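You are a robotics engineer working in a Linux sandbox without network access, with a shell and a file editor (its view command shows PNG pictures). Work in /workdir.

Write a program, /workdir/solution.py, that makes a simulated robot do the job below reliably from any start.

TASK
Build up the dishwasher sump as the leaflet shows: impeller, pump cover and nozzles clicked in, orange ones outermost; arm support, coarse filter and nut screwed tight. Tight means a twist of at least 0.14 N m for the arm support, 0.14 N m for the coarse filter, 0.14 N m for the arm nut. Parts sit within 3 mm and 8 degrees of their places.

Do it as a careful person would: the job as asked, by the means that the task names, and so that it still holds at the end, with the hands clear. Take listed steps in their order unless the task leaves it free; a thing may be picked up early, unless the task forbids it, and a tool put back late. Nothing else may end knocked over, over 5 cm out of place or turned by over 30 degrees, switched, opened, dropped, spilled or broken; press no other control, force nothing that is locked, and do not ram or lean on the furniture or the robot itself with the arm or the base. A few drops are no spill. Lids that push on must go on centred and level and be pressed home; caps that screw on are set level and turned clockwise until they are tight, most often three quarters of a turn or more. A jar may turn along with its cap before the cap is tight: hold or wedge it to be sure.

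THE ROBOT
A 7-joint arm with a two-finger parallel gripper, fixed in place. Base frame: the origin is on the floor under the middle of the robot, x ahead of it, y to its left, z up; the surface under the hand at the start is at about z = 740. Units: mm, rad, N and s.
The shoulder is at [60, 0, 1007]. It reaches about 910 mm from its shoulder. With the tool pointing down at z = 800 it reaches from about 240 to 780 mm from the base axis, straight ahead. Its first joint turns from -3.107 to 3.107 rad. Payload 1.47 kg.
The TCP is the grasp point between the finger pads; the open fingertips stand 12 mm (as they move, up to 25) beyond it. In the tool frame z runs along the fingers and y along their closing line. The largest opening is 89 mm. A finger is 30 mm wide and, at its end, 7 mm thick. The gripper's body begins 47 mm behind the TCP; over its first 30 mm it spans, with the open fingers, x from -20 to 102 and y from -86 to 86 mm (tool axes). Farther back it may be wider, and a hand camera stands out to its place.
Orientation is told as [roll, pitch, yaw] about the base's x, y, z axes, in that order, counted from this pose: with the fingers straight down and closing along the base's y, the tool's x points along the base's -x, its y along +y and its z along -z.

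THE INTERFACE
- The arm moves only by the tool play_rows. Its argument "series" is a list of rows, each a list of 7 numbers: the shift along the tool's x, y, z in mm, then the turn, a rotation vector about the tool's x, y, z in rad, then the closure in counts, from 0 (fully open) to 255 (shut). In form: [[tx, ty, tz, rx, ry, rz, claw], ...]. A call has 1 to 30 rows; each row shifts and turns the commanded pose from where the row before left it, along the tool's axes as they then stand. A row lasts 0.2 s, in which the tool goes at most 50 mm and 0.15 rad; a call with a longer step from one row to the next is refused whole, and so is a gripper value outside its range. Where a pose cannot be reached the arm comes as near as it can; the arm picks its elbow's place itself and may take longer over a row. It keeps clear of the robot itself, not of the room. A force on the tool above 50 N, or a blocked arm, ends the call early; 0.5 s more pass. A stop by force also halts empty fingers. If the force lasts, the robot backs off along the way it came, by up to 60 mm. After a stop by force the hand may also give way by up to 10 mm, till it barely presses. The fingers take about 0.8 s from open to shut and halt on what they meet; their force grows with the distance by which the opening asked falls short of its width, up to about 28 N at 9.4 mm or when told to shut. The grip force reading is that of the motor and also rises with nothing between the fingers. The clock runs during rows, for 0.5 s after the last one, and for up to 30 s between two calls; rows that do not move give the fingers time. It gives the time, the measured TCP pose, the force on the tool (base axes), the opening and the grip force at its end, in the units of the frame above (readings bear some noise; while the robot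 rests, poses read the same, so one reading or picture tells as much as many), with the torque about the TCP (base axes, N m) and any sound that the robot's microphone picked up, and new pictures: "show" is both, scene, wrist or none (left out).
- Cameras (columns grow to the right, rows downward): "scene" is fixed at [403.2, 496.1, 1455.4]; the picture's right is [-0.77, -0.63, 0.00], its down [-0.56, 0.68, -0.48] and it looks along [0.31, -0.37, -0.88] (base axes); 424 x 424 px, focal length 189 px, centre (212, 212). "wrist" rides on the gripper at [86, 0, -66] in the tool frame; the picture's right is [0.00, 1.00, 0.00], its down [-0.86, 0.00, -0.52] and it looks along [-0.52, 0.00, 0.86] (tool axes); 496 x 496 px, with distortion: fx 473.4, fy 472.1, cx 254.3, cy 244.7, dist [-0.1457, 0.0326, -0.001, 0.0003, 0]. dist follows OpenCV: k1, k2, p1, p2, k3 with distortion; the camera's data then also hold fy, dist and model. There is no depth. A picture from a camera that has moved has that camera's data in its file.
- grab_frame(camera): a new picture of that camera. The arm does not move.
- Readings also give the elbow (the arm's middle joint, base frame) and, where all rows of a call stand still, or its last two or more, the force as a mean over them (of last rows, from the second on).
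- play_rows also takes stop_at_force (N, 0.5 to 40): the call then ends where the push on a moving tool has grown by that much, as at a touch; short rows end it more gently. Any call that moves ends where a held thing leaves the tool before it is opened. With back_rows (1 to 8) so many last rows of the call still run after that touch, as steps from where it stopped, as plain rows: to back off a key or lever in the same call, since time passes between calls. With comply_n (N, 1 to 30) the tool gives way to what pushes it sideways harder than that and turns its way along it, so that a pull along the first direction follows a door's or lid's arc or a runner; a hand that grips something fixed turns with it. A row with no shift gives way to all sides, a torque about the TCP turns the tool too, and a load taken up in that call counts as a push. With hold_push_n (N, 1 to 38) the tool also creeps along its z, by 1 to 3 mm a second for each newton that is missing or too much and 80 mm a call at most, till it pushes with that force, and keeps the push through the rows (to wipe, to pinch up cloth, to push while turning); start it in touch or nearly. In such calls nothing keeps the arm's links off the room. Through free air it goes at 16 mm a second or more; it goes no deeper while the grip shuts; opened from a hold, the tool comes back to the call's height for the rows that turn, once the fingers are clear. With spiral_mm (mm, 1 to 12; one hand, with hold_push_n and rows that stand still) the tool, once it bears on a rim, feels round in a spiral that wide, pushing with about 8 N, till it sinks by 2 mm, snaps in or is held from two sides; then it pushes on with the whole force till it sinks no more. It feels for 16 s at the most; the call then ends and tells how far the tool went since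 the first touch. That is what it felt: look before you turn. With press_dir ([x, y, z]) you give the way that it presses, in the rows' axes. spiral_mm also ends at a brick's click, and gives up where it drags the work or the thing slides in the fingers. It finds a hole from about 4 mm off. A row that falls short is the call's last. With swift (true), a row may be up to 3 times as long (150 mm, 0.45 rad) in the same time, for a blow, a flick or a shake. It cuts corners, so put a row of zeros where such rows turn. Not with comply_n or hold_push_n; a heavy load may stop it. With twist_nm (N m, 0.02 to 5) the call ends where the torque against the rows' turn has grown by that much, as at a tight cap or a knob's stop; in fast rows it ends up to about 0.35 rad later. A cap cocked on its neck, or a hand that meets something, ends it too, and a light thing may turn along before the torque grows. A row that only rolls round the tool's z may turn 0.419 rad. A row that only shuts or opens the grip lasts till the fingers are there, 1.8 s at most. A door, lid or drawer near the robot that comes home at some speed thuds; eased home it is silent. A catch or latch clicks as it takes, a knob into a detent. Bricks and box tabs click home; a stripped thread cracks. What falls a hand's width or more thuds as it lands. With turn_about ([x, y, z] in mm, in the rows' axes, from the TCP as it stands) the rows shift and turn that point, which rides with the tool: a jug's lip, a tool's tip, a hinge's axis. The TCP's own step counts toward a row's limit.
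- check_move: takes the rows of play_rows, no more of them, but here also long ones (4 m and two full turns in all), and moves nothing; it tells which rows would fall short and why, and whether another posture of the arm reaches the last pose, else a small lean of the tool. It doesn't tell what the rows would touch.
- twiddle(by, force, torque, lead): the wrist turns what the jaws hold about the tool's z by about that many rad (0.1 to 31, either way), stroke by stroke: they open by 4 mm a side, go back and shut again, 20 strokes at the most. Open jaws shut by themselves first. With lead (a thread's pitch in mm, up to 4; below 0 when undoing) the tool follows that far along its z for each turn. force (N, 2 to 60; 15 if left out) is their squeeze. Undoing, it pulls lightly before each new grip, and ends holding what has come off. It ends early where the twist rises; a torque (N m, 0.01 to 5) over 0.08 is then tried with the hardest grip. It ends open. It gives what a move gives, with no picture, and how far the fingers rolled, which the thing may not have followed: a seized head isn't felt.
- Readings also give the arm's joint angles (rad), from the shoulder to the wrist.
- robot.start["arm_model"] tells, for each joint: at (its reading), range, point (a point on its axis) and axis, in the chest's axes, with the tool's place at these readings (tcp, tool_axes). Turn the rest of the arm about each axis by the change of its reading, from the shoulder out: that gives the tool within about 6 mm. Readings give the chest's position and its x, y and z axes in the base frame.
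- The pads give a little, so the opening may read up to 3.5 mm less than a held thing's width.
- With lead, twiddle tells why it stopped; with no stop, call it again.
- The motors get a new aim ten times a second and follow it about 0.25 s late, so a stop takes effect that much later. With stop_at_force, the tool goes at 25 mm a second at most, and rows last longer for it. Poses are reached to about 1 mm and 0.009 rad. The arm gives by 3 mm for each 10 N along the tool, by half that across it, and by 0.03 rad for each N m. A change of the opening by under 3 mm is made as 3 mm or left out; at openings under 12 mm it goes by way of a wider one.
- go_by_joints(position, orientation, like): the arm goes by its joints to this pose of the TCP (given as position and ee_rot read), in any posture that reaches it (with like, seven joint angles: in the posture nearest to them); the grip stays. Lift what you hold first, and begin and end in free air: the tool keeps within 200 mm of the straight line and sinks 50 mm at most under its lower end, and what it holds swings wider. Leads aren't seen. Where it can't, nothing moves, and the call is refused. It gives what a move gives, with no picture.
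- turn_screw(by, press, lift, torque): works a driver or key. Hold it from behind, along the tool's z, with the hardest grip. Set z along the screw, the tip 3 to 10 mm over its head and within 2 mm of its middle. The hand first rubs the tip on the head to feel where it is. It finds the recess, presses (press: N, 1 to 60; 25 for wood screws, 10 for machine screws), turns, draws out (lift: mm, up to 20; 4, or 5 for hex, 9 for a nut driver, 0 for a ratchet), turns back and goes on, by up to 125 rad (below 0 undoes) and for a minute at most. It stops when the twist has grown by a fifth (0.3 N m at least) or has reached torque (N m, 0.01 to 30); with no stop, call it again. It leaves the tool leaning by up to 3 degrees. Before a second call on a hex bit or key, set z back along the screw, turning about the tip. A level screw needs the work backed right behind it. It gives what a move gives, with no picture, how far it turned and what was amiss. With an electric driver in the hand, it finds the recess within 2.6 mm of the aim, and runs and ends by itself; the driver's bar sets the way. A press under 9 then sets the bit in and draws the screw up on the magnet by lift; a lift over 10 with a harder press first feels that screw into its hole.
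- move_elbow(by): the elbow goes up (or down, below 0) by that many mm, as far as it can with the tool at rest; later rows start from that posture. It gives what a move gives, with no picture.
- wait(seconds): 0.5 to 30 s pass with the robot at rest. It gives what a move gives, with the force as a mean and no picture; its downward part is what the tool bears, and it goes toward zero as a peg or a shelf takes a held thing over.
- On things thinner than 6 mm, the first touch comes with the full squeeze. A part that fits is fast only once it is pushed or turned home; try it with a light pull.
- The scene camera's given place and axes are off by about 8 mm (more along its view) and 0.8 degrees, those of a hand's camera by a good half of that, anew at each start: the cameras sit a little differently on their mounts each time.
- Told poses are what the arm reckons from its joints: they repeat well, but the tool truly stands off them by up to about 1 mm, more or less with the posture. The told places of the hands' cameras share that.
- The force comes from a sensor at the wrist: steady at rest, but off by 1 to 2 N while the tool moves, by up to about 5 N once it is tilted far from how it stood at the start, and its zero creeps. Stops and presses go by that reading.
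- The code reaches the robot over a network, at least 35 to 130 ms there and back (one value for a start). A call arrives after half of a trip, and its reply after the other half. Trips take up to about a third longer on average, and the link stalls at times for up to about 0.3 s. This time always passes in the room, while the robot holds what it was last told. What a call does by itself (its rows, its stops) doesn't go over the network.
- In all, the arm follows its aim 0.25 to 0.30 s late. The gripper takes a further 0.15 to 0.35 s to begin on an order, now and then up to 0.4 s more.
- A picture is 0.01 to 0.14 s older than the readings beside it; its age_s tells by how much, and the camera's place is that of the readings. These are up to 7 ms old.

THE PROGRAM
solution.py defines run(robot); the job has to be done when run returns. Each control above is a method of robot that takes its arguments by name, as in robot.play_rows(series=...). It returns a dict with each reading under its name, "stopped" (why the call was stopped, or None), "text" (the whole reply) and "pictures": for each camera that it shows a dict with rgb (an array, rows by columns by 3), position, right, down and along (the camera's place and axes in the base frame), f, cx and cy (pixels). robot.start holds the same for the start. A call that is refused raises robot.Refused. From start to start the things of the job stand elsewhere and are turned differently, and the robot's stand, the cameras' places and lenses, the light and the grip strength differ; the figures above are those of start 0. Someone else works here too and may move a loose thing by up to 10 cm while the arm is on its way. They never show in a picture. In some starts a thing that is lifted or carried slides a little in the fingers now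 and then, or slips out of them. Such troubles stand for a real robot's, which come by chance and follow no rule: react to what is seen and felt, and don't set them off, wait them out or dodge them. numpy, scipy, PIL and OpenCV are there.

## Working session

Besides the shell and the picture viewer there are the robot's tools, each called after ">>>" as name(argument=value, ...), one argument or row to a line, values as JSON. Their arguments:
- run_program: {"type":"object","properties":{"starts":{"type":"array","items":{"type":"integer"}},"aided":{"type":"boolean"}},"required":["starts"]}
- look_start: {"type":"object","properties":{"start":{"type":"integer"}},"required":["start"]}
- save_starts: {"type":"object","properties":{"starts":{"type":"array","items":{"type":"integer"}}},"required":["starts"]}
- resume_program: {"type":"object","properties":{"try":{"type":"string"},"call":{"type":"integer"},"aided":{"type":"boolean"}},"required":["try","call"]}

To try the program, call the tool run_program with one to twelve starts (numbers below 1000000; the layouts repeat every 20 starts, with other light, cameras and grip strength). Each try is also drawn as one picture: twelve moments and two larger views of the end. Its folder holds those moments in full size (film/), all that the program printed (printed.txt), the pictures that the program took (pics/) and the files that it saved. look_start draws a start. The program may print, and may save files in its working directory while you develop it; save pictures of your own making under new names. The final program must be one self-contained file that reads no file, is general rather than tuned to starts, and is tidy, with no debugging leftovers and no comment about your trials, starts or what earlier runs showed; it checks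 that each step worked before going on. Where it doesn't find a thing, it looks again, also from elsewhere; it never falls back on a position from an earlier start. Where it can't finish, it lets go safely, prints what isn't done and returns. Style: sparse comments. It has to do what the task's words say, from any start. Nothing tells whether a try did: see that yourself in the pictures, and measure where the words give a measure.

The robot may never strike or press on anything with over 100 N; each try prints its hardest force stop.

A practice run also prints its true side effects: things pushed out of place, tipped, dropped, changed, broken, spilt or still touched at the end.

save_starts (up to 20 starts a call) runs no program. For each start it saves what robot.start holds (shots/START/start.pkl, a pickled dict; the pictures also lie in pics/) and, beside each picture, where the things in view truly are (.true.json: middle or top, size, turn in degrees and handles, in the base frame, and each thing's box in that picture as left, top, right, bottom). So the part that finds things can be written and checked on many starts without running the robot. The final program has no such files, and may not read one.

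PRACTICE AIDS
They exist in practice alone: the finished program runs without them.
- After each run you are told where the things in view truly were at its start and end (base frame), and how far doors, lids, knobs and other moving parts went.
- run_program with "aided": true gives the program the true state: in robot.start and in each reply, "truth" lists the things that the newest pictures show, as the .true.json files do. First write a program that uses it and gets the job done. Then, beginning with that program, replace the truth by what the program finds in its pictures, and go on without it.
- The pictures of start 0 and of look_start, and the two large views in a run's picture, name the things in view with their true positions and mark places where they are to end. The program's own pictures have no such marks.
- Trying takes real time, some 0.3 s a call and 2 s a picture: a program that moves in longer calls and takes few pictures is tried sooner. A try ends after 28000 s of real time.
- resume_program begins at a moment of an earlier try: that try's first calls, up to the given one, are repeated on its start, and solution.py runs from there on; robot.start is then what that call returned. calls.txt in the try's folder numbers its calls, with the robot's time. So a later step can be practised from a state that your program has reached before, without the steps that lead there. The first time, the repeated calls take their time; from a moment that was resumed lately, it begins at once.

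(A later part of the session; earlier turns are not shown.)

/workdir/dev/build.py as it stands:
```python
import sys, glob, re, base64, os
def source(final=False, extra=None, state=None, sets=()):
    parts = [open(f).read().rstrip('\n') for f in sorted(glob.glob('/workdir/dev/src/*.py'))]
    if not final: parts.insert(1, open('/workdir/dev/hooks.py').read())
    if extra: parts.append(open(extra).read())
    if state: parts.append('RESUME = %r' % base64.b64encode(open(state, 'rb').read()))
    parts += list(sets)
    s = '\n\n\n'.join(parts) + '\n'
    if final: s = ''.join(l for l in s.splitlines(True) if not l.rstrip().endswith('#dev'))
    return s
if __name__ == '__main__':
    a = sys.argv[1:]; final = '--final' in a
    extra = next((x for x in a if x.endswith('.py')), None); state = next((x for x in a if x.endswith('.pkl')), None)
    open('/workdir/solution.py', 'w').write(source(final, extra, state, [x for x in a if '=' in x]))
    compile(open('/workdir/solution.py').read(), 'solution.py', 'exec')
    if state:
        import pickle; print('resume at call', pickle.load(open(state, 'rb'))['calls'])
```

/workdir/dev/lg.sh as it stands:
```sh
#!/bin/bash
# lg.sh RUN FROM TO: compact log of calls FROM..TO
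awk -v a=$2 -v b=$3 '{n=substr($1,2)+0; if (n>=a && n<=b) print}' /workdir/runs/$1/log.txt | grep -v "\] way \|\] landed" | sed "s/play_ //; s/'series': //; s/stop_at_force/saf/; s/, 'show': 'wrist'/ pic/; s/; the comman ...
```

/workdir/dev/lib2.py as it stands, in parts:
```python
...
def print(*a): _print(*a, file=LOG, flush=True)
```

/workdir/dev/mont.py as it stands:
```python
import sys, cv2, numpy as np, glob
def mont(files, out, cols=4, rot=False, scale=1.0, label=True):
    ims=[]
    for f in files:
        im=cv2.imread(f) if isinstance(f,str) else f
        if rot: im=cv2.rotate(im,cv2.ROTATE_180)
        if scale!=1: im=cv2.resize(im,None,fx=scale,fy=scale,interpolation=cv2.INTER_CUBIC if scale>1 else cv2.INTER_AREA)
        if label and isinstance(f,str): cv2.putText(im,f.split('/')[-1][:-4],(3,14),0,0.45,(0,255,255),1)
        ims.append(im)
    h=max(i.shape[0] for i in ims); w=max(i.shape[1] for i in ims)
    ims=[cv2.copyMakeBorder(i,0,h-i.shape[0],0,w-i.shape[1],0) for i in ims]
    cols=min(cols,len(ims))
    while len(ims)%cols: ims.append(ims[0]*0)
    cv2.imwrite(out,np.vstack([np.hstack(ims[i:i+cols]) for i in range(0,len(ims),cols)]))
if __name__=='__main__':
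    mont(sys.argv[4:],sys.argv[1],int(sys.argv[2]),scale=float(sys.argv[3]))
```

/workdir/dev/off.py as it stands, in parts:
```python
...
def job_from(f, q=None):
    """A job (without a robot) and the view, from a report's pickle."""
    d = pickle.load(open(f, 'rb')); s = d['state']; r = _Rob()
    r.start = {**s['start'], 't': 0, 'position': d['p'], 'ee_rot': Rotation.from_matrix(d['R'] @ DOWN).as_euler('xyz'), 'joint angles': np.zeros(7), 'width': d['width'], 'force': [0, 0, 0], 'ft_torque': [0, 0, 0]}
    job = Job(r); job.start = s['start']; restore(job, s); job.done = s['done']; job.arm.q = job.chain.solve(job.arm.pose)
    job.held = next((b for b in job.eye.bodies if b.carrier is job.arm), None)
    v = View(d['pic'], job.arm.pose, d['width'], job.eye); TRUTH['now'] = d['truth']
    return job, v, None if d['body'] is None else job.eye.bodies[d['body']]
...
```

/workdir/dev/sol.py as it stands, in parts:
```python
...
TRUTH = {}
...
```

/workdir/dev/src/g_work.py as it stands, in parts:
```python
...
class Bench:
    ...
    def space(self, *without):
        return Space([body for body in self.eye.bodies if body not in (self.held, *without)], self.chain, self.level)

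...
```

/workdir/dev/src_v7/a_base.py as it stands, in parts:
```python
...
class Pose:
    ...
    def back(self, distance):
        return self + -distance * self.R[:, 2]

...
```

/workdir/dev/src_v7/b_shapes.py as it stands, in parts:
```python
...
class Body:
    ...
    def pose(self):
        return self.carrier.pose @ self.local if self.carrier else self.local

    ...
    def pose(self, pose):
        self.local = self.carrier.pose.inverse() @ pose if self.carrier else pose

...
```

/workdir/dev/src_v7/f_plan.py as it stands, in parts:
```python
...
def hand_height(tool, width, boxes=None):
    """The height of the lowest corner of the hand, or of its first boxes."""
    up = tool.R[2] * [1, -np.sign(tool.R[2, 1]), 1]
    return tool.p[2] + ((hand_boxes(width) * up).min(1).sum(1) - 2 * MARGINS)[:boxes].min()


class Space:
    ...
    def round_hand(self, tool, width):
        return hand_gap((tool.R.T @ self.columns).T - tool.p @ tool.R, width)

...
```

```bash
cd /workdir/dev; bash lg.sh 037_start250 76 118 200; echo; bash lg.sh 037_start242 208 244 200
```

```text
[76 204] . {1} p [540.5, 58.3, 810.2] F [ 0.4 0.5 -1.1] T [0.01, -0.02, 0.0] w 22.4 
[77 205] . {4} p [540.7, 57.6, 855.7] F [ 0.2 0.1 -0.3] T [-0.01, 0.03, 0.0] w 22.4 
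[77 205] === STEP 3 pump cover after call 77 cpu 32
[77 205] route pump cover [ 427.48 -416.99 751.96] Hold(width=46.8, low=8.5, high=23, across=None, along=0.0) 0.0 0.9065935679401524 None False
[78 207] . {1} p [540.7, 57.5, 855.7] F [ 0.1 -0. -0. ] T [-0.02, 0.01, 0.0] w 61.2 
[79 211] . {16 pic} p [426.3, -417.3, 818.4] F [ 0.3 -0.3 -0.5] T [0.02, 0.01, 0.0] w 61.2 
[79 211] measure #24 pump cover share 0.74 tool [ 0.35 -0.16 -0. ] rot [0. 0. 0.] ERR [-0.16 0.87 -0.04] tilt 0.0/0.0 yaw 0.0/-79.0
[80 212] . {1} p [428.4, -417.2, 802.5] F [-0.2 -0.1 -0.3] T [0.02, -0.02, 0.01] w 61.2 
[81 214] . {6, 'saf': 9} p [428.1, -417.2, 770.7] F [ 0.1 -0.2 -0.1] T [0.04, 0.02, 0.0] w 61.2 
[82 216] . {1} p [428.1, -417.2, 770.9] F [ 0. -0.1 -0. ] T [0.02, 0.01, 0.01] w 46.4 
[83 217] . {3} p [427.8, -417.4, 810.8] F [ 0.1 0. -0.3] T [0.0, 0.02, 0.0] w 46.4 
[84 222] . {19 pic} p [539.9, 60.3, 849.0] F [ 0.3 -0. -0.6] T [0.03, 0.0, 0.0] w 46.4 
[84 222] still #25 pump cover share 0.59 tool [-0.22 -0.51 -0. ] rot [0. 0. 0.] ERR [-0.55 0.76 -0.94] tilt 0.1/0.0 yaw 47.1/-32.0
[84 222] sunk #26 pump cover share 0.61 tool [-0.01 -0.53 -0.2 ] rot [-0. -0.18 0. ] ERR [-0.34 0.78 -0.74] tilt 0.2/0.0 yaw 47.1/-32.0
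[84 222] slid #27 pump cover share 0.62 tool [-0.16 -0.53 -0.08] rot [-0. -0.26 0. ] ERR [-0.49 0.78 -0.86] tilt 0.2/0.0 yaw 47.1/-32.0
[84 222] load [np.float64(0.57), np.float64(0.6), np.float64(0.6)]
[84 222] base #28 sump share 0.78 tool [-0.1 0.03 -0. ] rot [-0. -0. 0.01] ERR [-0.67 0.48 0.16] tilt 0.0/0.0 yaw -88.2/-88.0
[85 223] . {2} p [541.6, 58.9, 830.1] F [ 0.1 -0.3 -0.3] T [0.04, 0.02, 0.01] w 46.4 
[86 225] . {9, 'saf': 4} p [542.0, 59.6, 812.0] F [-0.6 -0.1 -0.2] T [-0.01, -0.02, 0.01] w 46.4 STOP in row 7: 
[86 225] contact [0.34 0.17 4. ]
[87 226] . {3} p [542.2, 59.7, 812.3] F [-0. 0. -0.2] T [-0.01, 0.01, 0.01] w 46.4 
[88 227] . {1 pic} p [542.2, 59.7, 812.3] F [ 0. 0. -0.2] T [-0.01, 0.0, 0.01] w 46.4 
[88 227] here #29 pump cover share 0.49 tool [0.14 0. 0. ] rot [0. 0. 0.] ERR [-0.9 0.18 -0.44] tilt 0.2/1.0 yaw 46.6/-32.0
[88 227] there #30 pump cover share 0.15 tool [-1.24 -0.16 4.3 ] rot [ 0.12 0.12 -0.24] ERR [-2.27 0.3 -4.74] tilt 0.0/1.0 yaw 46.8/-32.0
[89 244] . {5, 'hold_push_n': 9, 'spiral_mm': 4} p [542.2, 59.3, 807.8] F [-0.7 -0.6 7.7] T [0.04, 0.08, 0.0] w 46.4 {'the tool went since the first touch': [-0.1, -0.2, -4.4]} 
[90 246] . {4, 'saf': 4} p [541.8, 59.4, 807.8] F [-0.2 -0.2 1.1] T [0.04, 0.05, 0.0] w 46.4 STOP in row 3: 
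[90 246] contact [-0.38 -0.02 -0.19]
[91 247] . {3} p [542.0, 59.3, 807.8] F [-0.4 0.1 0.6] T [0.05, 0.08, 0.0] w 46.4 
[92 249] . {26, 'saf': 10.0} p [542.0, 59.2, 807.8] F [-0.7 -0.2 0.9] T [0.02, 0.03, 0.0] w 46.4 STOP in row 5: 
[93 251] . {26, 'saf': 14.0} p [542.0, 59.3, 807.8] F [-0.9 0. 1.1] T [-0.01, 0.05, 0.0] w 46.4 STOP in row 7: 
[94 253] . {26, 'saf': 20} p [542.2, 59.4, 807.6] F [-1. -0.2 1.6] T [0.03, 0.0, 0.01] w 46.4 STOP in row 10: the force on the tool chan 
[95 257] . {26, 'saf': 28.0} p [543.1, 59.6, 805.9] F [-1.9 -0.3 3.2] T [-0.01, 0.0, 0.0] w 46.4 STOP in row 15: the force on the tool chan 
[95 257] TROUBLE the pump cover did not click in
[96 258] . {3} p [542.3, 59.6, 806.1] F [-0.2 -0.2 2.6] T [0.0, -0.05, 0.0] w 46.4 
[97 261] . {10} p [541.5, 59.3, 915.1] F [ 0.1 -0.1 -0.6] T [0.02, 0.01, 0.0] w 46.4 
[98 264] . {12 pic} p [530.8, -169.9, 804.8] F [ 0.5 -0.2 -0.6] T [0.02, 0.03, 0.01] w 46.4 
[98 264] still #31 pump cover share 0.24 tool [-2.39 -0.05 0. ] rot [0. 0. 0.] ERR [-1.94 0.03 -2.94] tilt 0.3/0.0 yaw 59.8/-21.0
[98 264] sunk #32 pump cover share 0.49 tool [ 0.05 -0.06 -3.21] rot [-0. 0.71 0. ] ERR [0.41 0.65 0.27] tilt 0.4/0.0 yaw 59.8/-21.0
[98 264] slid #33 pump cover share 0.70 tool [-1.44 -0.14 -2.15] rot [ 0. -0.28 -0. ] ERR [-1.05 0.35 -0.79] tilt 0.6/0.0 yaw 59.8/-21.0
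[98 264] load [np.float64(0.08), np.float64(0.42), np.float64(0.55)]
[99 265] . {1} p [532.7, -169.7, 780.4] F [ 0. -0.3 -0.2] T [0.04, 0.01, 0.0] w 46.4 
[100 267] . {8, 'saf': 3} p [532.2, -169.1, 768.8] F [ 0. -0.1 0.5] T [0.01, 0.0, 0.01] w 46.4 STOP in row 6: 
[100 267] put down [-0.81 0.14 0.24]
[101 268] . {1} p [532.2, -169.1, 768.7] F [ 0. -0.1 0. ] T [0.0, 0.02, 0.01] w 57.6 
[102 270] . {3} p [531.2, -169.8, 813.9] F [-0.4 0.1 0.1] T [-0.01, -0.06, 0.0] w 57.6 
[102 270] route pump cover [ 531.24 -168.96 751.96] Hold(width=46.8, low=8.5, high=23, across=None, along=0.0) 0.0 0.9360226878159672 None False
[103 271] . {1} p [531.4, -169.7, 813.9] F [ 0. -0.1 -0.1] T [0.02, 0.01, 0.0] w 60.4 
[104 272] . {3 pic} p [531.4, -169.8, 816.0] F [-0.1 0. -0. ] T [-0.03, 0.0, 0.0] w 60.4 
[104 272] measure #34 pump cover share 0.73 tool [ 0.15 -0.17 0. ] rot [0. 0. 0.] ERR [-0.67 0.25 -0.04] tilt 0.0/0.0 yaw 60.0/-21.0
[105 273] . {1} p [531.7, -169.2, 802.2] F [ 0.1 -0.2 0. ] T [0.04, 0.02, 0.0] w 60.4 
[106 276] . {6, 'saf': 9} p [531.2, -169.6, 770.9] F [ 0.1 -0.1 -0.1] T [0.03, -0.01, 0.0] w 60.4 
[107 278] . {1} p [531.1, -169.1, 771.0] F [ 0.1 -0.1 -0. ] T [-0.01, 0.01, 0.01] w 46.4 
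[108 279] . {3} p [531.1, -169.1, 810.9] F [ 0.3 0. -0.2] T [0.01, 0.05, 0.0] w 46.4 
[109 282] . {11 pic} p [540.4, 59.5, 849.9] F [ 0. 0.2 -0.3] T [0.01, 0.05, 0.01] w 46.4 
[109 282] still #35 pump cover share 0.61 tool [-0.8 -0.52 -0. ] rot [0. 0. 0.] ERR [-1.2 -0.05 -1.13] tilt 0.3/0.0 yaw 47.1/-34.0
[109 282] sunk #36 pump cover share 0.60 tool [ 0.01 -0.6 -0.67] rot [0. 0.2 0. ] ERR [-0.38 0.07 -0.47] tilt 0.1/0.0 yaw 47.1/-34.0
[109 282] slid #37 pump cover share 0.65 tool [-0.73 -0.56 -0.09] rot [-0. -0.34 -0. ] ERR [-1.13 0. -1.04] tilt 0.6/0.0 yaw 47.1/-34.0
[109 282] load [np.float64(0.55), np.float64(0.59), np.float64(0.6)]
[109 282] base #38 sump share 0.76 tool [ 0.04 -0.16 -0. ] rot [-0. 0. -0.03] ERR [-0.64 0.65 0.16] tilt 0.0/0.0 yaw -88.1/-88.0
[110 283] . {2} p [540.8, 59.2, 831.2] F [-0.1 -0.2 -0.1] T [0.02, -0.02, 0.0] w 46.4 
[111 285] . {9, 'saf': 4} p [540.4, 59.6, 808.2] F [ 0.8 -0.5 1. ] T [0.03, 0.03, 0.01] w 46.4 STOP in row 8: 
[111 285] contact [-1.31 0.03 -0.01]
[112 287] . {3} p [540.4, 59.6, 808.2] F [ 0.8 -0.5 0.8] T [0.04, -0.01, 0.01] w 46.4 
[113 288] . {26, 'saf': 10.0} p [540.9, 59.8, 808.2] F [-0.2 -0.5 1.2] T [0.06, 0.07, 0.0] w 46.4 STOP in row 7: 
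[114 291] . {26, 'saf': 14.0} p [541.1, 59.7, 808.2] F [-0.3 -0.7 1.2] T [0.08, 0.05, 0.0] w 46.4 STOP in row 8: 
[115 294] . {26, 'saf': 20} p [541.2, 59.7, 808.2] F [-0.7 -0.3 1.5] T [0.01, 0.02, 0.01] w 46.4 STOP in row 10: the force on the tool chan 
[116 297] . {26, 'saf': 28.0} p [541.2, 59.3, 805.6] F [-0.4 -0.4 0.9] T [0.02, 0.0, 0.02] w 46.4 STOP in row 15: the force on the tool chan {'heard': 'snap'} 
[116 297] in [-0.42 -0.17 -1.51]
[117 298] . {1} p [540.4, 59.6, 805.7] F [ 0.6 -0.1 -0.1] T [0.03, 0.01, 0.01] w 55.6 
[118 300] . {4} p [539.3, 60.1, 850.8] F [ 0.1 -0.1 0. ] T [0.02, 0.01, 0.0] w 55.6 
[118 300] === STEP 4 arm support after call 118 cpu 34
[118 300] route arm support [ 775.68 -191.53 764.58] Hold(width=30, low=22, high=62, across=None, along=0.0) 110.0 0.8397456706621144 [ 480.43 -216.8 784.7 ] False

[208 489] . {1} p [-5.3, 450.4, 766.4] F [-0.2 0.3 0.1] T [-0.04, -0.03, 0.01] w 35.5 
[209 490] . {3} p [-4.7, 450.6, 806.9] F [ 0.4 0.6 -0.3] T [-0.08, 0.06, 0.0] w 35.5 
[210 494] . {15 pic} p [470.0, 335.3, 948.6] F [ 0.3 -0.6 -0.4] T [0.01, 0.0, 0.01] w 35.5 
[210 494] still #63 bearing ring share 0.61 tool [-0.46 -0.69 -0. ] rot [0. 0. 0.] ERR [-0.13 -0.75 -0.02] tilt 0.3/0.0 yaw -20.7/-134.0
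[210 494] sunk #64 bearing ring share 0.57 tool [ 0.1 -0.68 -0.55] rot [0. 0.89 0. ] ERR [ 0.31 -0.4 0.53] tilt 1.1/0.0 yaw -20.7/-134.0
[210 494] slid #65 bearing ring share 0.65 tool [-0.83 -0.69 0.33] rot [-0. 0.37 -0. ] ERR [-0.42 -0.99 -0.35] tilt 0.6/0.0 yaw -20.7/-134.0
[210 494] load [np.float64(0.58), np.float64(0.54), np.float64(0.58)]
[210 494] base #66 sump share 0.68 tool [ 0.28 -0.12 0. ] rot [-0. 0. 0.05] ERR [ 0.06 -0.24 0.29] tilt 0.0/0.0 yaw -50.6/-51.0
[211 495] . {2} p [471.2, 336.0, 930.6] F [ 0.2 0.1 -0.3] T [-0.02, 0.04, 0.0] w 35.5 
[212 497] . {18, 'saf': 4} p [471.4, 336.3, 908.9] F [-0.1 0. -0.2] T [-0.02, 0.03, 0.01] w 35.5 STOP in row 8: 
[212 497] contact [ 0.62 0.33 36.17]
[213 499] . {3} p [471.5, 336.3, 909.2] F [ 0. -0. -0.2] T [0.02, 0.02, 0.01] w 35.5 
[214 499] . {1 pic} p [471.4, 336.3, 909.1] F [ 0. -0. -0.2] T [0.03, 0.02, 0.01] w 35.5 
[214 499] here #67 bearing ring share 0.74 tool [ 0.4 -0.33 -0. ] rot [0. 0. 0.] ERR [-0.99 0.37 -0.84] tilt 0.3/2.0 yaw -20.7/-134.0
[214 499] there #68 bearing ring share 0.09 tool [ 0.37 0.63 36.37] rot [ 0.29 -0.19 -0.08] ERR [ -0.48 -0.59 -37.21] tilt 0.0/2.0 yaw -20.6/-134.0
[215 507] . {5, 'hold_push_n': 9, 'spiral_mm': 4} p [471.6, 336.7, 903.7] F [-0.3 0.2 7.1] T [0.03, -0.02, 0.01] w 35.2 STOP in row 5: it sank and bears again, or is held from two sides
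[216 508] . {11, 'saf': 4} p [471.6, 336.8, 903.8] F [-0.1 0.2 0.5] T [0.02, -0.01, 0.01] w 35.2 STOP in row 2: 
[216 508] contact [ 1. 1.22 31.06]
[217 509] . {3} p [471.6, 336.9, 904.0] F [0. 0.3 0.3] T [0.01, 0.01, 0.01] w 35.2 
[218 510] . {1 pic} p [471.6, 336.9, 904.0] F [0. 0.3 0.5] T [0.0, 0.01, 0.01] w 35.2 
[218 510] here #69 bearing ring share 0.33 tool [-1.93 0.09 -0.02] rot [0. 0. 0.] ERR [-2.18 -1.52 -0.95] tilt 1.0/23.0 yaw -20.6/-127.0
[218 510] there #70 bearing ring share 0.08 tool [-1.87 -1.23 31.25] rot [-0.11 -1. 0.04] ERR [ -2.84 -0.19 -32.21] tilt 0.0/23.0 yaw -20.6/-127.0
[219 516] . {5, 'hold_push_n': 9, 'spiral_mm': 4} p [470.5, 335.2, 902.6] F [-1.5 -1.1 7.2] T [-0.01, 0.0, 0.0] w 35.2 STOP in row 5: it sank and bears again, or is held from two sides
[220 517] . {11, 'saf': 4} p [470.4, 335.2, 902.6] F [-1.6 -2. 1.2] T [-0.01, 0.01, 0.0] w 35.2 STOP in row 3: 
[220 517] contact [ 0.24 0.09 29.85]
[221 519] . {3} p [470.5, 335.2, 902.8] F [-1.6 -2.1 1.1] T [-0.05, 0.0, 0.0] w 35.2 
[222 519] . {1 pic} p [470.5, 335.2, 902.8] F [-1.6 -2.2 1.3] T [-0.05, 0.01, 0.0] w 35.2 
[222 519] here #71 bearing ring share 0.29 tool [ 0.54 -0.5 0.02] rot [0. 0. 0.] ERR [-0.43 1.17 -2.17] tilt 2.3/18.0 yaw -20.4/-127.0
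[222 519] there #72 bearing ring share 0.10 tool [-1.54 0.48 30.01] rot [-0.29 -2.26 0.22] ERR [ -0.82 -0.17 -32.21] tilt 0.0/18.0 yaw -20.6/-127.0
[222 519] TROUBLE the bearing ring did not go in
[223 521] . {3} p [470.5, 335.3, 902.9] F [-1.6 -2.2 1.4] T [-0.04, 0.01, 0.0] w 35.2 
[224 522] . {3} p [470.3, 335.8, 936.6] F [ 0. 0.2 -0.3] T [-0.02, 0.01, 0.0] w 35.2 
[225 525] . {11 pic} p [519.4, 176.2, 801.7] F [ 0.4 0.3 -0.6] T [0.0, -0.04, 0.01] w 35.2 
[225 525] still #73 bearing ring share 0.27 tool [ 2.43 -0.08 0. ] rot [0. 0. 0.] ERR [ 1.61 1.43 -2.25] tilt 0.1/21.0 yaw -20.0/-126.0
[225 525] sunk #74 bearing ring share 0.40 tool [-1.97 -0. 1.8 ] rot [ 0. -16.23 0. ] ERR [-1.71 -1.47 -4.02] tilt 16.1/21.0 yaw -20.9/-126.0
[225 525] slid #75 bearing ring share 0.67 tool [-0.13 -0.02 -1.44] rot [ 0. -18.87 0. ] ERR [-0.29 -0.26 -0.79] tilt 18.8/21.0 yaw -21.3/-126.0
[225 525] load [np.float64(0.1), np.float64(0.06), np.float64(0.43)]
[226 527] . {3} p [514.7, 171.8, 776.3] F [ 0.1 -0.4 -0.9] T [0.08, 0.0, 0.02] w 35.2 
[227 528] . {8, 'saf': 3} p [515.1, 171.8, 768.3] F [ 0. -0.2 0.3] T [0.02, 0.05, 0.02] w 35.2 STOP in row 5: 
[227 528] put down [0.67 0.72 3.6 ]
[228 530] . {1} p [515.1, 171.8, 768.3] F [ 0.4 -0.1 -0.3] T [0.03, 0.04, 0.02] w 46.1 
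[229 531] . {3} p [504.1, 163.0, 811.1] F [ 0.2 0.1 -0.6] T [0.01, 0.02, 0.01] w 46.1 
[229 531] route bearing ring [517.84 174.95 744.79] Hold(width=36, low=2, high=10, across=None, along=0.0) 0.0 1.366404753167226 None False
[230 532] . {1} p [504.2, 163.0, 811.0] F [ 0.3 0.1 -0.6] T [0.01, 0.02, 0.01] w 49.9 
[231 535] . {9 pic} p [517.9, 175.3, 811.6] F [-0. 0.2 -0.3] T [-0.01, 0.02, 0.0] w 49.9 
[231 535] measure #76 bearing ring share 0.73 tool [ 1.62 -2.12 0. ] rot [0. 0. 0.] ERR [-0.35 -0.09 -0.21] tilt 0.0/0.0 yaw -20.0/-125.0
[232 536] . {1} p [519.6, 177.7, 797.6] F [0.2 0. 0.5] T [0.01, 0.04, 0.01] w 49.9 
[233 538] . {6, 'saf': 9} p [519.0, 177.7, 765.9] F [0.1 0.1 0. ] T [0.01, 0.02, 0.01] w 49.9 
[234 539] . {1} p [519.1, 177.6, 766.1] F [0.1 0.1 0. ] T [-0.01, 0.04, 0.01] w 35.8 
[235 540] . {3} p [518.9, 177.5, 806.2] F [-0.1 -0.2 -0.3] T [0.05, 0.0, 0.0] w 35.8 
[236 544] . {13 pic} p [469.1, 335.3, 948.1] F [-0.2 0.3 0.1] T [0.01, 0.02, 0.01] w 35.8 
[236 544] still #77 bearing ring share 0.48 tool [-0.04 -0.41 0. ] rot [0. 0. 0.] ERR [ 0.26 0.01 -0.21] tilt 0.1/0.0 yaw 24.3/-81.0
[236 544] sunk #78 bearing ring share 0.54 tool [ 0.13 -0.51 -0.15] rot [ 0. 1.22 -0. ] ERR [ 0.33 0.2 -0.06] tilt 1.2/0.0 yaw 24.3/-81.0
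[236 544] slid #79 bearing ring share 0.63 tool [-0.91 -0.57 0.9 ] rot [ 0. 0.36 -0. ] ERR [-0.52 -0.42 -1.12] tilt 0.4/0.0 yaw 24.3/-81.0
[236 544] load [np.float64(0.47), np.float64(0.52), np.float64(0.54)]
[236 544] base #80 sump share 0.69 tool [-0.11 0.14 -0. ] rot [-0. 0. 0.37] ERR [0.06 0.58 0.29] tilt 0.0/0.0 yaw -51.0/-51.0
[237 545] . {2} p [469.9, 334.6, 930.5] F [-0.1 0.2 0.3] T [-0.02, 0.0, 0.01] w 35.8 
[238 547] . {18, 'saf': 4} p [470.4, 334.7, 908.8] F [0. 0.1 0. ] T [-0.01, 0.01, 0.01] w 35.8 STOP in row 8: 
[238 547] contact [ 0.78 -0.1 35.8 ]
[239 548] . {3} p [470.5, 334.8, 909.0] F [-0. 0.1 -0. ] T [-0.01, 0.01, 0.01] w 35.8 
[240 549] . {1 pic} p [470.5, 334.8, 909.0] F [-0. 0. -0.] T [0.0, 0.02, 0.01] w 35.8 
[240 549] here #81 bearing ring share 0.49 tool [-0.04 -0.07 0. ] rot [0. 0. 0.] ERR [-0.22 -0.91 -1.22] tilt 0.3/2.0 yaw 23.8/-81.0
[240 549] there #82 bearing ring share 0.09 tool [ 0.01 0.74 36. ] rot [-0.12 -0.25 -0.24] ERR [ 0.28 -1.46 -37.21] tilt 0.0/2.0 yaw 24.0/-81.0
[241 559] . {5, 'hold_push_n': 9, 'spiral_mm': 4} p [468.6, 332.9, 872.0] F [-1.2 0.1 5.8] T [0.02, 0.01, 0.01] w 35.8 STOP in row 5: it sank and bears again, or is held from two sides
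[242 560] . {4, 'saf': 4} p [468.6, 333.2, 871.9] F [-0.3 -0.3 0.5] T [0.02, 0.0, 0.01] w 35.8 STOP in row 3: 
[242 560] contact [-0.87 -0.75 -1.08]
[243 562] . {3} p [468.6, 333.2, 871.9] F [-0.1 -0.2 0.4] T [0.03, 0.01, 0.0] w 35.8 
[243 562] in [-0.87 -0.75 -1.08]
[244 563] . {1} p [468.6, 333.2, 871.9] F [ 0. -0.1 0.1] T [0.02, 0.01, 0.01] w 44.8 
```

```bash
cd /workdir/dev; bash lg.sh 037_start251 360 374 200; echo; bash lg.sh 037_start257 320 336 200; echo; grep -h -B1 "put down" /workdir/runs/03[0-7]_*/log.txt | grep -A1 "w 16\.\|w 11\.\|w 12\." | grep -v "^--" | sed 's/play_.*} p/p/; s/STOP.*row/row/; s/: the force.*//' | paste - - | cut -c1-170
```

```text
[360 810] . {6, 'saf': 9} p [281.8, 616.4, 775.1] F [ 1. 0. -0.4] T [0.01, 0.16, 0.01] w 31.7 
[361 811] . {1} p [281.8, 616.4, 775.1] F [ 0.9 -0. -0.4] T [0.02, 0.17, 0.01] w 16.8 
[362 812] . {3} p [281.2, 615.8, 816.3] F [ 0.5 -0.1 -0.7] T [0.01, 0.1, 0.01] w 16.8 
[363 816] . {15 pic} p [500.9, 168.6, 932.3] F [ 0.7 -0.6 -0.2] T [0.03, 0.17, 0.0] w 16.8 
[363 816] still #124 orange nozzle share 0.71 tool [ 0.1 0.59 -0. ] rot [0. 0. 0.] ERR [ 1.16 -0.33 0.45] tilt 0.5/1.0 yaw -46.4/9.0
[363 816] sunk #125 orange nozzle share 0.72 tool [0.03 0.58 0.12] rot [0. 0.13 0. ] ERR [ 1.09 -0.35 0.33] tilt 0.4/1.0 yaw -46.4/9.0
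[363 816] slid #126 orange nozzle share 0.75 tool [-0.74 0.48 0.94] rot [-0. 0.27 0. ] ERR [ 0.36 -0.63 -0.48] tilt 0.2/1.0 yaw -46.4/9.0
[363 816] load [np.float64(0.7), np.float64(0.71), np.float64(0.68)]
[363 816] base #127 sump share 0.69 tool [-0.08 0.08 0. ] rot [-0. -0. -0.01] ERR [ 0.84 -0.62 0.11] tilt 0.0/0.0 yaw -91.6/-92.0
[363 816] base #128 spray arm share 0.59 tool [ 0.24 -0.56 -0.05] rot [2.21 1.17 0.93] ERR [ 1.3 -0.63 -0.01] tilt 2.4/0.0 yaw 89.8/91.0
[364 817] . {3} p [503.5, 175.9, 918.7] F [ 0.8 -0.2 -0.1] T [0.04, 0.14, 0.01] w 16.8 
[365 820] . {11, 'saf': 3} p [503.6, 176.6, 901.0] F [0.7 0. 0.2] T [0.02, 0.13, 0.01] w 16.8 STOP in row 9: 
[366 821] . {3} p [503.6, 176.6, 901.1] F [ 0.6 -0.2 0.1] T [0.04, 0.12, 0.01] w 16.8 
[366 821] contact [ 0.06 7.71 -5.32]
[367 823] . {9} p [504.0, 167.3, 901.6] F [1. 0.2 0. ] T [-0.04, 0.17, 0.01] w 16.8 
[367 823] slid [ 0.49 -1.57 -4.82]
[368 825] . {25, 'saf': 6.0} p [504.3, 167.4, 901.4] F [0.8 0. 0.5] T [0.0, 0.17, 0.01] w 16.8 STOP in row 5: 
[369 827] . {26, 'saf': 8.399999999999999} p [503.9, 167.5, 901.4] F [0.6 0.1 0.1] T [-0.02, 0.15, 0.01] w 16.8 STOP in row 7: 
[370 829] . {26, 'saf': 12} p [504.4, 167.7, 901.3] F [0.9 0. 0.1] T [0.01, 0.17, 0.01] w 16.8 STOP in row 8: 
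[371 832] . {26, 'saf': 16.799999999999997} p [504.0, 167.9, 901.3] F [ 0.6 -0.3 0.2] T [0.02, 0.16, 0.01] w 16.8 STOP in row 11: the force on the tool chan 
[371 832] TROUBLE the orange nozzle did not click in
[372 833] . {3} p [503.9, 167.0, 901.3] F [ 0.9 0.3 -0. ] T [0.01, 0.17, 0.01] w 16.8 
[373 834] . {4} p [503.8, 165.8, 944.4] F [ 0.7 -0.4 -0.7] T [0.07, 0.13, 0.01] w 16.8 
[374 837] . {10 pic} p [425.7, 320.0, 810.5] F [ 1.7 0.1 -0.9] T [0.04, 0.23, 0.01] w 16.8 
[374 837] still #129 orange nozzle share 0.41 tool [ 0.83 0.37 -0. ] rot [0. 0. 0.] ERR [ 2.63 -0.46 -0.48] tilt 0.6/5.0 yaw -40.2/15.0
[374 837] sunk #130 orange nozzle share 0.73 tool [-0.85 0.36 1.14] rot [-0. -4.46 0. ] ERR [ 1.23 -1.41 -1.61] tilt 4.9/5.0 yaw -40.3/15.0
[374 837] slid #131 orange nozzle share 0.74 tool [-1.12 0.33 1.43] rot [-0. -4.39 0. ] ERR [ 0.99 -1.53 -1.89] tilt 4.8/5.0 yaw -40.3/15.0
[374 837] load [np.float64(0.35), np.float64(0.6), np.float64(0.58)]

[320 739] . {4} p [412.5, 4.4, 937.3] F [ 0.2 0.3 -0.1] T [-0.02, 0.02, 0.0] w 25.5 
[320 739] === STEP 13 blue nozzle after call 320 cpu 70
[321 741] . {1} p [412.5, 4.5, 937.2] F [ 0.2 0.4 -0.2] T [-0.03, 0.01, 0.0] w 53.5 
[322 743] . {6 pic} p [552.7, -11.3, 941.6] F [0.4 0.1 0. ] T [-0.02, -0.05, 0.0] w 53.5 
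[322 743] base #109 sump share 0.83 tool [ 0.17 -0.21 0. ] rot [ 0. 0. -0.09] ERR [ 1.49 0.58 -0.14] tilt 0.0/0.0 yaw -6.2/-6.0
[322 743] base #110 spray arm share 0.58 tool [ 0.13 -0.15 -0.04] rot [ 0.1 -0.37 -0.21] ERR [ 0.66 0.68 -0.31] tilt 0.3/0.0 yaw -6.8/173.0
[323 744] . {1} p [553.2, -11.8, 927.6] F [-0.2 0.6 0.2] T [-0.06, -0.05, 0.02] w 53.5 
[324 746] . {6, 'saf': 9} p [552.5, -11.0, 896.1] F [0.2 0.2 0.2] T [-0.01, 0.0, 0.0] w 53.5 
[325 748] . {7, 'saf': 2} p [552.6, -11.1, 892.5] F [-0.8 1.3 2.4] T [-0.04, -0.01, 0.01] w 53.5 STOP in row 7: 
[326 750] . {1} p [553.6, -13.0, 895.0] F [ 0.6 -1.7 2.6] T [-0.01, -0.02, -0.01] w 45.6 
[327 751] . {1} p [552.6, -10.8, 892.7] F [ 0.2 -0.8 1.1] T [0.01, -0.03, 0.01] w 53.5 
[328 752] . {4} p [552.8, -10.2, 942.0] F [-0.2 0. 0.1] T [0.0, -0.01, 0.0] w 53.5 
[328 752] TROUBLE the fingers did not close on the spray arm
[329 754] . {1} p [552.7, -10.2, 941.8] F [ 0.1 0.1 -0.1] T [0.03, 0.01, 0.01] w 53.5 
[330 754] . {1 pic} p [552.7, -10.2, 941.8] F [ 0.1 0.1 -0.1] T [0.02, 0.01, 0.01] w 53.5 
[330 754] base #111 sump share 0.76 tool [-0.6 0.09 0. ] rot [0. 0. 0.04] ERR [ 0.91 0.4 -0.14] tilt 0.0/0.0 yaw -6.3/-6.0
[330 754] base #112 spray arm share 0.67 tool [-0.35 -0.26 -0.2 ] rot [-0.02 0. -5.54] ERR [ 0.69 -0.33 -0.11] tilt 0.3/0.0 yaw -1.3/179.0
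[331 756] . {1} p [551.9, -9.9, 927.7] F [0. 0.3 0. ] T [0.0, -0.03, 0.01] w 53.5 
[332 758] . {6, 'saf': 9} p [552.3, -10.7, 896.3] F [0.2 0.3 0.2] T [-0.01, -0.01, 0.01] w 53.5 
[333 760] . {8, 'saf': 2} p [552.6, -10.4, 892.8] F [ 0.7 -0.2 1.5] T [-0.03, 0.01, 0.01] w 54.0 
[334 763] . {1} p [553.3, -10.2, 896.2] F [0.4 0.1 6.1] T [0.01, -0.05, 0.01] w 39.2 
[335 769] . {30} p [549.6, -10.9, 896.3] F [1.1 0.7 7.8] T [0.01, -0.1, 0.03] w 39.2 
[336 771] . {5} p [549.7, -10.7, 896.3] F [0. 1.2 8.1] T [0.02, -0.09, 0.01] w 39.2 

[362 874]    . p [414.3, 323.2, 771.5] F [-0.1 -0.6  0.7] T [0.03, -0.02, 0.04] w 16.8 row 6	[362 874] put down [0.03 0.1  0.45]
[330 777]    . p [457.5, 280.3, 768.5] F [-0.9  0.3  1.8] T [-0.12, -0.08, -0.04] w 16.8 row 6	[330 777] put down [0.71 0.13 0.89]
[252 613]    . p [481.1, 260.0, 772.8] F [-0.2  0.5  0.3] T [-0.12, -0.01, 0.04] w 16.8 row 6	[252 613] put down [-0.47  1.17 -0.31]
[334 787]    . p [473.9, 269.6, 770.1] F [-0.4 -0.4  0.3] T [-0.13, -0.02, 0.06] w 16.8 row 7	[334 787] put down [ 0.28  0.34 -0.08]
[43 132]    . p [558.2, 47.0, 774.4] F [-0.2  0.   0.4] T [-0.01, 0.01, 0.01] w 11.5 row 6	[43 132] put down [ 0.26 -0.31  0.07]
[47 136]    . p [557.0, -115.6, 775.4] F [-0.4 -0.1  1.2] T [0.02, 0.04, 0.0] w 11.6 row 6	[47 136] put down [ 0.22 -0.33  0.48]
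[344 840]    . p [478.8, 131.5, 771.0] F [ 0.7 -0.8  0.8] T [0.03, 0.09, 0.08] w 16.8 row 6	[344 840] put down [ 0.38 -1.07  1.41]
[366 884]    . p [479.3, 140.5, 773.9] F [ 0.4 -0.6  0.5] T [0.08, 0.07, 0.0] w 16.8 row 6	[366 884] put down [-1.21 -0.09  0.65]
[404 964]    . p [480.3, 219.6, 771.1] F [ 0.3 -0.6  0.5] T [0.05, 0.06, 0.05] w 16.8 row 7	[404 964] put down [ 0.34  0.52 -0.1 ]
[424 1003]    . p [470.4, 231.2, 769.5] F [ 0.8 -0.9  1. ] T [0.04, 0.1, 0.04] w 16.8 row 6	[424 1003] put down [ 0.22 -0.13  0.91]
[316 739]    . p [439.3, 308.3, 771.7] F [ 0.3  0.  -0.1] T [0.0, 0.03, 0.02] w 16.7 row 6	[316 739] put down [-0.44  0.82  0.07]
[343 793]    . p [437.3, 305.6, 771.5] F [ 0.  -0.1  0.7] T [-0.01, 0.02, 0.01] w 16.7 row 6	[343 793] put down [-0.24 -0.06  1.2 ]
[302 805]    . p [514.6, -189.6, 771.0] F [-1.3  0.5  0.7] T [-0.09, -0.17, 0.0] w 16.8 row 7	[302 805] put down [ 0.95  0.12 -0.35]
[402 1050]    . p [444.9, 313.6, 765.4] F [ 0.1 -1.3  3.7] T [0.1, 0.43, 0.18] w 16.8 row 7	[402 1050] put down [-0.05 -0.01 16.2 ]
[419 1095]    . p [444.1, 313.1, 765.6] F [-0.7 -1.6  4.3] T [0.11, 0.4, 0.19] w 16.8 row 7	[419 1095] put down [-0.41 -0.7  16.47]
[432 1128]    . p [456.1, 382.5, 769.1] F [-0.6  0.1  3.9] T [0.26, 0.33, 0.01] w 16.8 row 6	[432 1128] put down [ 0.72 -0.18 -0.21]
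[327 834]    . p [453.1, 286.8, 770.2] F [ 0.4 -0.1  0.9] T [0.0, 0.04, 0.01] w 16.8 row 6	[327 834] put down [-0.54 -0.48  0.19]
[43 158]    . p [548.3, 36.7, 774.0] F [0.4 0.2 0.5] T [-0.06, 0.0, -0.02] w 11.6 row 6	[43 158] put down [-0.6   0.19  1.04]
[272 700]    . p [525.4, 287.4, 769.5] F [-0.8 -1.8  1. ] T [0.25, -0.12, -0.07] w 16.8 row 6	[272 700] put down [ 0.19  1.44 -0.02]
[45 161]    . p [473.0, -379.3, 775.1] F [0.1 0.6 0.1] T [-0.06, 0.02, -0.03] w 11.6 row 6	[45 161] put down [ 1.13 -0.85  0.37]
[340 802]    . p [458.5, 334.2, 769.0] F [0.5 0.2 0.6] T [-0.03, -0.02, -0.03] w 16.8 row 7	[340 802] put down [-0.71 -0.06 -0.34]
[224 543]    . p [421.6, -340.1, 852.3] F [0.4 0.1 0.4] T [-0.09, 0.02, 0.02] w 11.2 row 6	[224 543] put down [ 0.32 -0.33  0.  ]
[303 686]    . p [419.4, 329.0, 770.9] F [-1.   0.1  0.3] T [-0.01, -0.12, -0.02] w 16.6 row 6	[303 686] put down [ 1.01 -0.16  1.28]
[330 741]    . p [403.9, 332.5, 769.9] F [-1.8 -0.2  0.3] T [0.03, -0.22, 0.01] w 16.6 row 5	[330 741] put down [-0.2  -0.1   1.97]
[357 798]    . p [408.8, 329.7, 771.1] F [-1.2  0.1  0.2] T [0.0, -0.17, -0.04] w 16.6 row 7	[357 798] put down [-0.12  1.    0.08]
[265 630]    . p [522.1, 173.4, 770.0] F [0.2 0.  0.5] T [-0.01, 0.04, -0.02] w 16.8 row 6	[265 630] put down [ 0.11  0.19 -0.41]
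[308 713]    . p [521.5, 172.3, 770.5] F [ 0.  -0.1  0.8] T [-0.01, 0.02, -0.02] w 16.8 row 6	[308 713] put down [ 0.28 -0.56  0.01]
[184 436]    . p [469.4, -280.9, 850.3] F [ 0.4 -0.1  0.2] T [-0.02, 0.01, 0.08] w 11.0 row 6	[184 436] put down [ 0.28 -0.39  0.11]
[367 813]    . p [369.6, 493.0, 771.3] F [ 0.7 -0.3  0. ] T [0.03, 0.1, 0.04] w 16.7 row 6	[367 813] put down [-0.42  0.27 -0.09]
[42 126]    . p [485.0, 171.4, 774.9] F [ 0.  -0.7  0.7] T [0.1, 0.02, 0.01] w 11.6 row 6	[42 126] put down [-0.47 -0.09 -0.01]
[333 772]    . p [526.8, 150.7, 774.1] F [-0.4 -0.2  0.3] T [0.05, -0.08, 0.01] w 16.8 row 7	[333 772] put down [-0.13 -0.63 -0.11]
[360 825]    . p [364.4, 474.1, 772.1] F [-0.1 -1.  -0.2] T [0.15, 0.05, -0.05] w 16.8 row 6	[360 825] put down [ 0.12  0.03 -0.06]
[371 849]    . p [351.7, 485.2, 769.0] F [-1.3  3.3  3. ] T [0.06, 0.2, -0.27] w 16.5 row 7	[371 849] put down [ 0.35  0.32 -0.2 ]
[45 136]    . p [467.5, -311.5, 773.8] F [-0.4  0.1  0.8] T [-0.01, -0.01, -0.02] w 11.7 row 6	[45 136] put down [ 0.24 -0.9   0.47]
[308 737]    . p [461.7, 237.3, 767.9] F [-0.3  0.4  1.6] T [0.06, 0.06, -0.01] w 16.7 row 6	[308 737] put down [ 1.01 -0.16 -0.35]
[44 138]    . p [477.1, -253.8, 773.9] F [-0.1 -0.1  0.2] T [0.0, -0.05, 0.0] w 11.2 row 6	[44 138] put down [ 0.24 -0.02  0.36]
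[360 848]    . p [513.2, 440.6, 771.2] F [ 0.3 -0.2  0. ] T [0.04, 0.04, 0.03] w 16.7 row 6	[360 848] put down [0.66 0.39 0.88]
[259 608]    . p [504.7, -209.7, 770.0] F [0.1 0.  0.7] T [-0.01, 0.05, 0.02] w 16.6 row 6	[259 608] put down [ 0.11 -0.47 -0.11]
[286 662]    . p [446.8, 320.6, 772.9] F [0.1 0.1 0.7] T [-0.05, 0.03, 0.02] w 16.6 row 6	[286 662] put down [0.8  0.39 0.25]
[341 811]    . p [379.1, 497.1, 772.1] F [-0.1 -0.6  1.1] T [0.11, 0.03, 0.01] w 16.8 row 6	[341 811] put down [ 0.4   0.14 -0.55]
[42 122]    . p [476.5, 153.5, 774.1] F [-0.2  0.   0.1] T [-0.03, 0.0, 0.0] w 11.5 row 6	[42 122] put down [ 0.07 -0.25  0.22]
[278 674]    . p [508.8, 284.5, 770.1] F [0.  0.3 1.1] T [-0.03, -0.03, 0.05] w 16.8 row 6	[278 674] put down [-0.12  0.08 -0.1 ]
[327 781]    . p [501.0, 281.7, 769.9] F [-0.4 -0.6  1.4] T [0.09, 0.03, 0.03] w 16.8 row 6	[327 781] put down [-0.17  0.3  -0.68]
[338 808]    . p [555.7, 292.3, 769.2] F [ 0.3 -0.8  0.7] T [0.09, 0.06, 0.02] w 16.8 row 6	[338 808] put down [1.04 0.1  0.83]
[43 132]    . p [469.8, -266.7, 773.6] F [-0.1  0.2  0.8] T [-0.01, 0.04, -0.01] w 11.2 row 6	[43 132] put down [0.38 0.11 0.04]
[382 924]    . p [516.4, 416.3, 765.6] F [-0.1 -1.4  1.1] T [0.06, 0.02, 0.1] w 16.8 row 7	[382 924] put down [ 0.84 -0.3  16.7 ]
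[399 964]    . p [519.9, 440.1, 777.2] F [ 0.8 -0.5  1.1] T [0.09, 0.11, 0.0] w 16.8 row 3	[399 964] put down [0.16 0.38 9.25]
[417 1013]    . p [520.4, 439.7, 777.0] F [ 0.4 -0.5  0.2] T [0.03, 0.03, 0.02] w 16.8 row 4	[417 1013] put down [0.02 0.55 7.25]
[445 1091]    . p [520.3, 440.4, 777.0] F [ 0.8 -0.7  1.6] T [0.12, 0.16, 0.02] w 16.8 row 4	[445 1091] put down [-0.12  1.13  7.22]
[182 438]    . p [460.7, -295.2, 852.1] F [0.2 0.1 0.4] T [0.0, 0.05, 0.0] w 11.2 row 7	[182 438] put down [ 0.73 -0.7  -0.87]
[254 596]    . p [515.4, -203.2, 769.4] F [0.5 0.1 0.6] T [-0.01, 0.11, 0.04] w 16.8 row 6	[254 596] put down [ 0.04  0.34 -0.63]
[281 649]    . p [434.1, 327.5, 769.8] F [ 0.6 -0.3  0.2] T [0.04, 0.13, -0.05] w 16.8 row 6	[281 649] put down [ 0.58 -0.37 -0.3 ]
[376 840]    . p [424.5, 320.5, 774.8] F [ 0.9 -0.1  0. ] T [0.04, 0.18, 0.01] w 16.8 row 7	[376 840] put down [-1.52  0.66 -1.47]
[336 776]    . p [419.2, 319.9, 769.9] F [0.2 0.  0.6] T [-0.01, 0.03, 0.01] w 16.8 row 5	[336 776] put down [ 0.42 -0.13  1.74]
[294 669]    . p [399.7, 319.1, 771.6] F [-0.7  0.6  0.7] T [-0.1, -0.09, -0.05] w 16.8 row 6	[294 669] put down [-0.65  0.27 -0.12]
[321 724]    . p [400.2, 315.4, 769.5] F [-1.3  0.8 -0.1] T [-0.06, -0.19, -0.16] w 16.8 row 6	[321 724] put down [-1.18  0.88  1.33]
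[348 776]    . p [396.8, 318.0, 770.4] F [-0.5  0.9  0.4] T [-0.12, -0.06, -0.07] w 16.8 row 6	[348 776] put down [-0.12 -0.27  0.22]
[259 623]    . p [524.0, 177.1, 770.5] F [0.  0.2 0.6] T [-0.02, -0.01, 0.03] w 16.8 row 6	[259 623] put down [ 0.28 -0.04  0.01]
[302 707]    . p [524.7, 177.0, 770.5] F [-0.1 -0.1  0.6] T [0.03, -0.03, 0.01] w 16.8 row 7	[302 707] put down [0.57 1.31 0.11]
[329 801]    . p [456.7, 315.3, 770.2] F [ 0.1  0.1 -0.4] T [-0.05, 0.04, 0.01] w 16.8 row 7	[329 801] put down [-0.12  0.31 -0.83]
```

```bash
cd /workdir/dev; cat > t68.py <<'E'
from off import *
job, v, body = job_from('/workdir/runs/037_start250/o144.pkl')
for b in job.eye.bodies: print(b.name, b.middle, b.pose.yaw, b.carrier is not None)
print(job.arm.pose.p, job.arm.pose.R, job.arm.q)
for t in TRUTH['now']: print(t['name'], t['centre'])
tool = Pose([520.3, 440.4, 777], job.arm.pose.R); sp = job.space()
print('round hand', sp.round_hand(tool, 17), 'height', [hand_height(tool, 17, k) for k in range(1, 8)], job.level)
print('axis', tool.axis, 'wrist', tool.back(190).p, tool.back(270).p)
ims = [cv2.imread(f) for f in sorted(glob.glob('/workdir/runs/037_start250/o144*.jpg') + glob.glob('/workdir/runs/037_start250/o141*.jpg'))]
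f = [cv2.resize(cv2.imread(x)[:, 120:520], (496, 496)) for x in sorted(glob.glob('/workdir/runs/037_start250/film/*.png'))[9:11]]
print(sorted(glob.glob('/workdir/runs/037_start250/film/*.png'))[9:11])
cv2.imwrite('/workdir/tmp/a.png', np.vstack([np.hstack(ims), np.hstack(f)]))
E
python3 t68.py
```

```text
sump [591.56  62.24 776.16] -1.539331247798753 False
filter screen [591.56  62.24 814.16] -1.539331247798753 True
spray arm [593.96  -3.38 866.18] 1.6416531874390083 True
leaflet [870.07 273.51 870.27] -3.115103638459557 False
coarse filter [589.36 132.2  798.26] -0.6284388683755429 True
arm support [593.6   -2.73 839.11] -2.4694051537730384 True
fine filter [589.36 132.2  787.06] 0.8168632423935928 True
diverter disc [593.6   -2.73 783.86] -1.539331247798753 True
nozzle holder [447.23 316.09 744.66] 1.5696579078371657 False
orange nozzle [ 603.85 -143.07  874.48] 1.8852236438369046 True
pump cover [541.58  60.66 788.16] 0.8168632423935925 True
arm nut [366.35 322.09 747.61] 0.0 False
impeller [541.58  60.66 784.71] 0.031465078996143495 True
blue nozzle [587.23  91.53 875.06] 0.33906423112768663 True
blue nozzle [600.67 -98.19 874.6 ] 2.688681918579472 True
thrust washer [440.62 475.28 743.26] 0.0 False
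blue nozzle [597.48 -53.27 874.71] 2.1652507185850833 True
blue nozzle [590.43  46.38 874.95] -2.808184721501015 True
bearing ring [593.6   -2.73 850.66] -1.0157324722004553 True
check valve [643.53  63.87 785.81] -0.2303343088030066 True
orange nozzle [532.44 430.48 784.59] -0.6936831727699431 True
[519.3 441.6 804.6] [[ 0.21 -0.64  0.74]
 [-0.17 -0.77 -0.62]
 [ 0.96  0.   -0.27]] [ 1.22  1.13 -0.14  1.15 -1.08  1.52  2.29]
dishwasher sump [591.0, 61.0, 776.0]
check valve [644.0, 63.0, 786.0]
diverter disc [594.0, -4.0, 784.0]
filter screen [591.0, 61.0, 814.0]
fine filter [590.0, 131.0, 787.0]
spray arm [594.0, -4.0, 866.0]
pump impeller [542.0, 60.0, 785.0]
pump cover [542.0, 60.0, 789.0]
arm support [594.0, -4.0, 839.0]
coarse filter [589.0, 131.0, 799.0]
orange nozzle [532.0, 431.0, 784.0]
arm nut [367.0, 321.0, 748.0]
nozzle holder [448.0, 315.0, 745.0]
sump leaflet [889.0, 273.0, 873.0]
round hand 8.643747845267683 height [np.float64(755.7136410853186), np.float64(755.7136410853186), np.float64(755.7136410853186), np.float64(755.7136410853186), np.float64(755.7136410853186), np.float64(751.3227459973036), np.float64(751.3227459973036)] 739.6618178969329
axis [ 0.74 -0.62 -0.27] wrist [380.36 558.04 828.74] [321.43 607.57 850.52]
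['/workdir/runs/037_start250/film/09_1020s.png', '/workdir/runs/037_start250/film/10_1194s.png']
```

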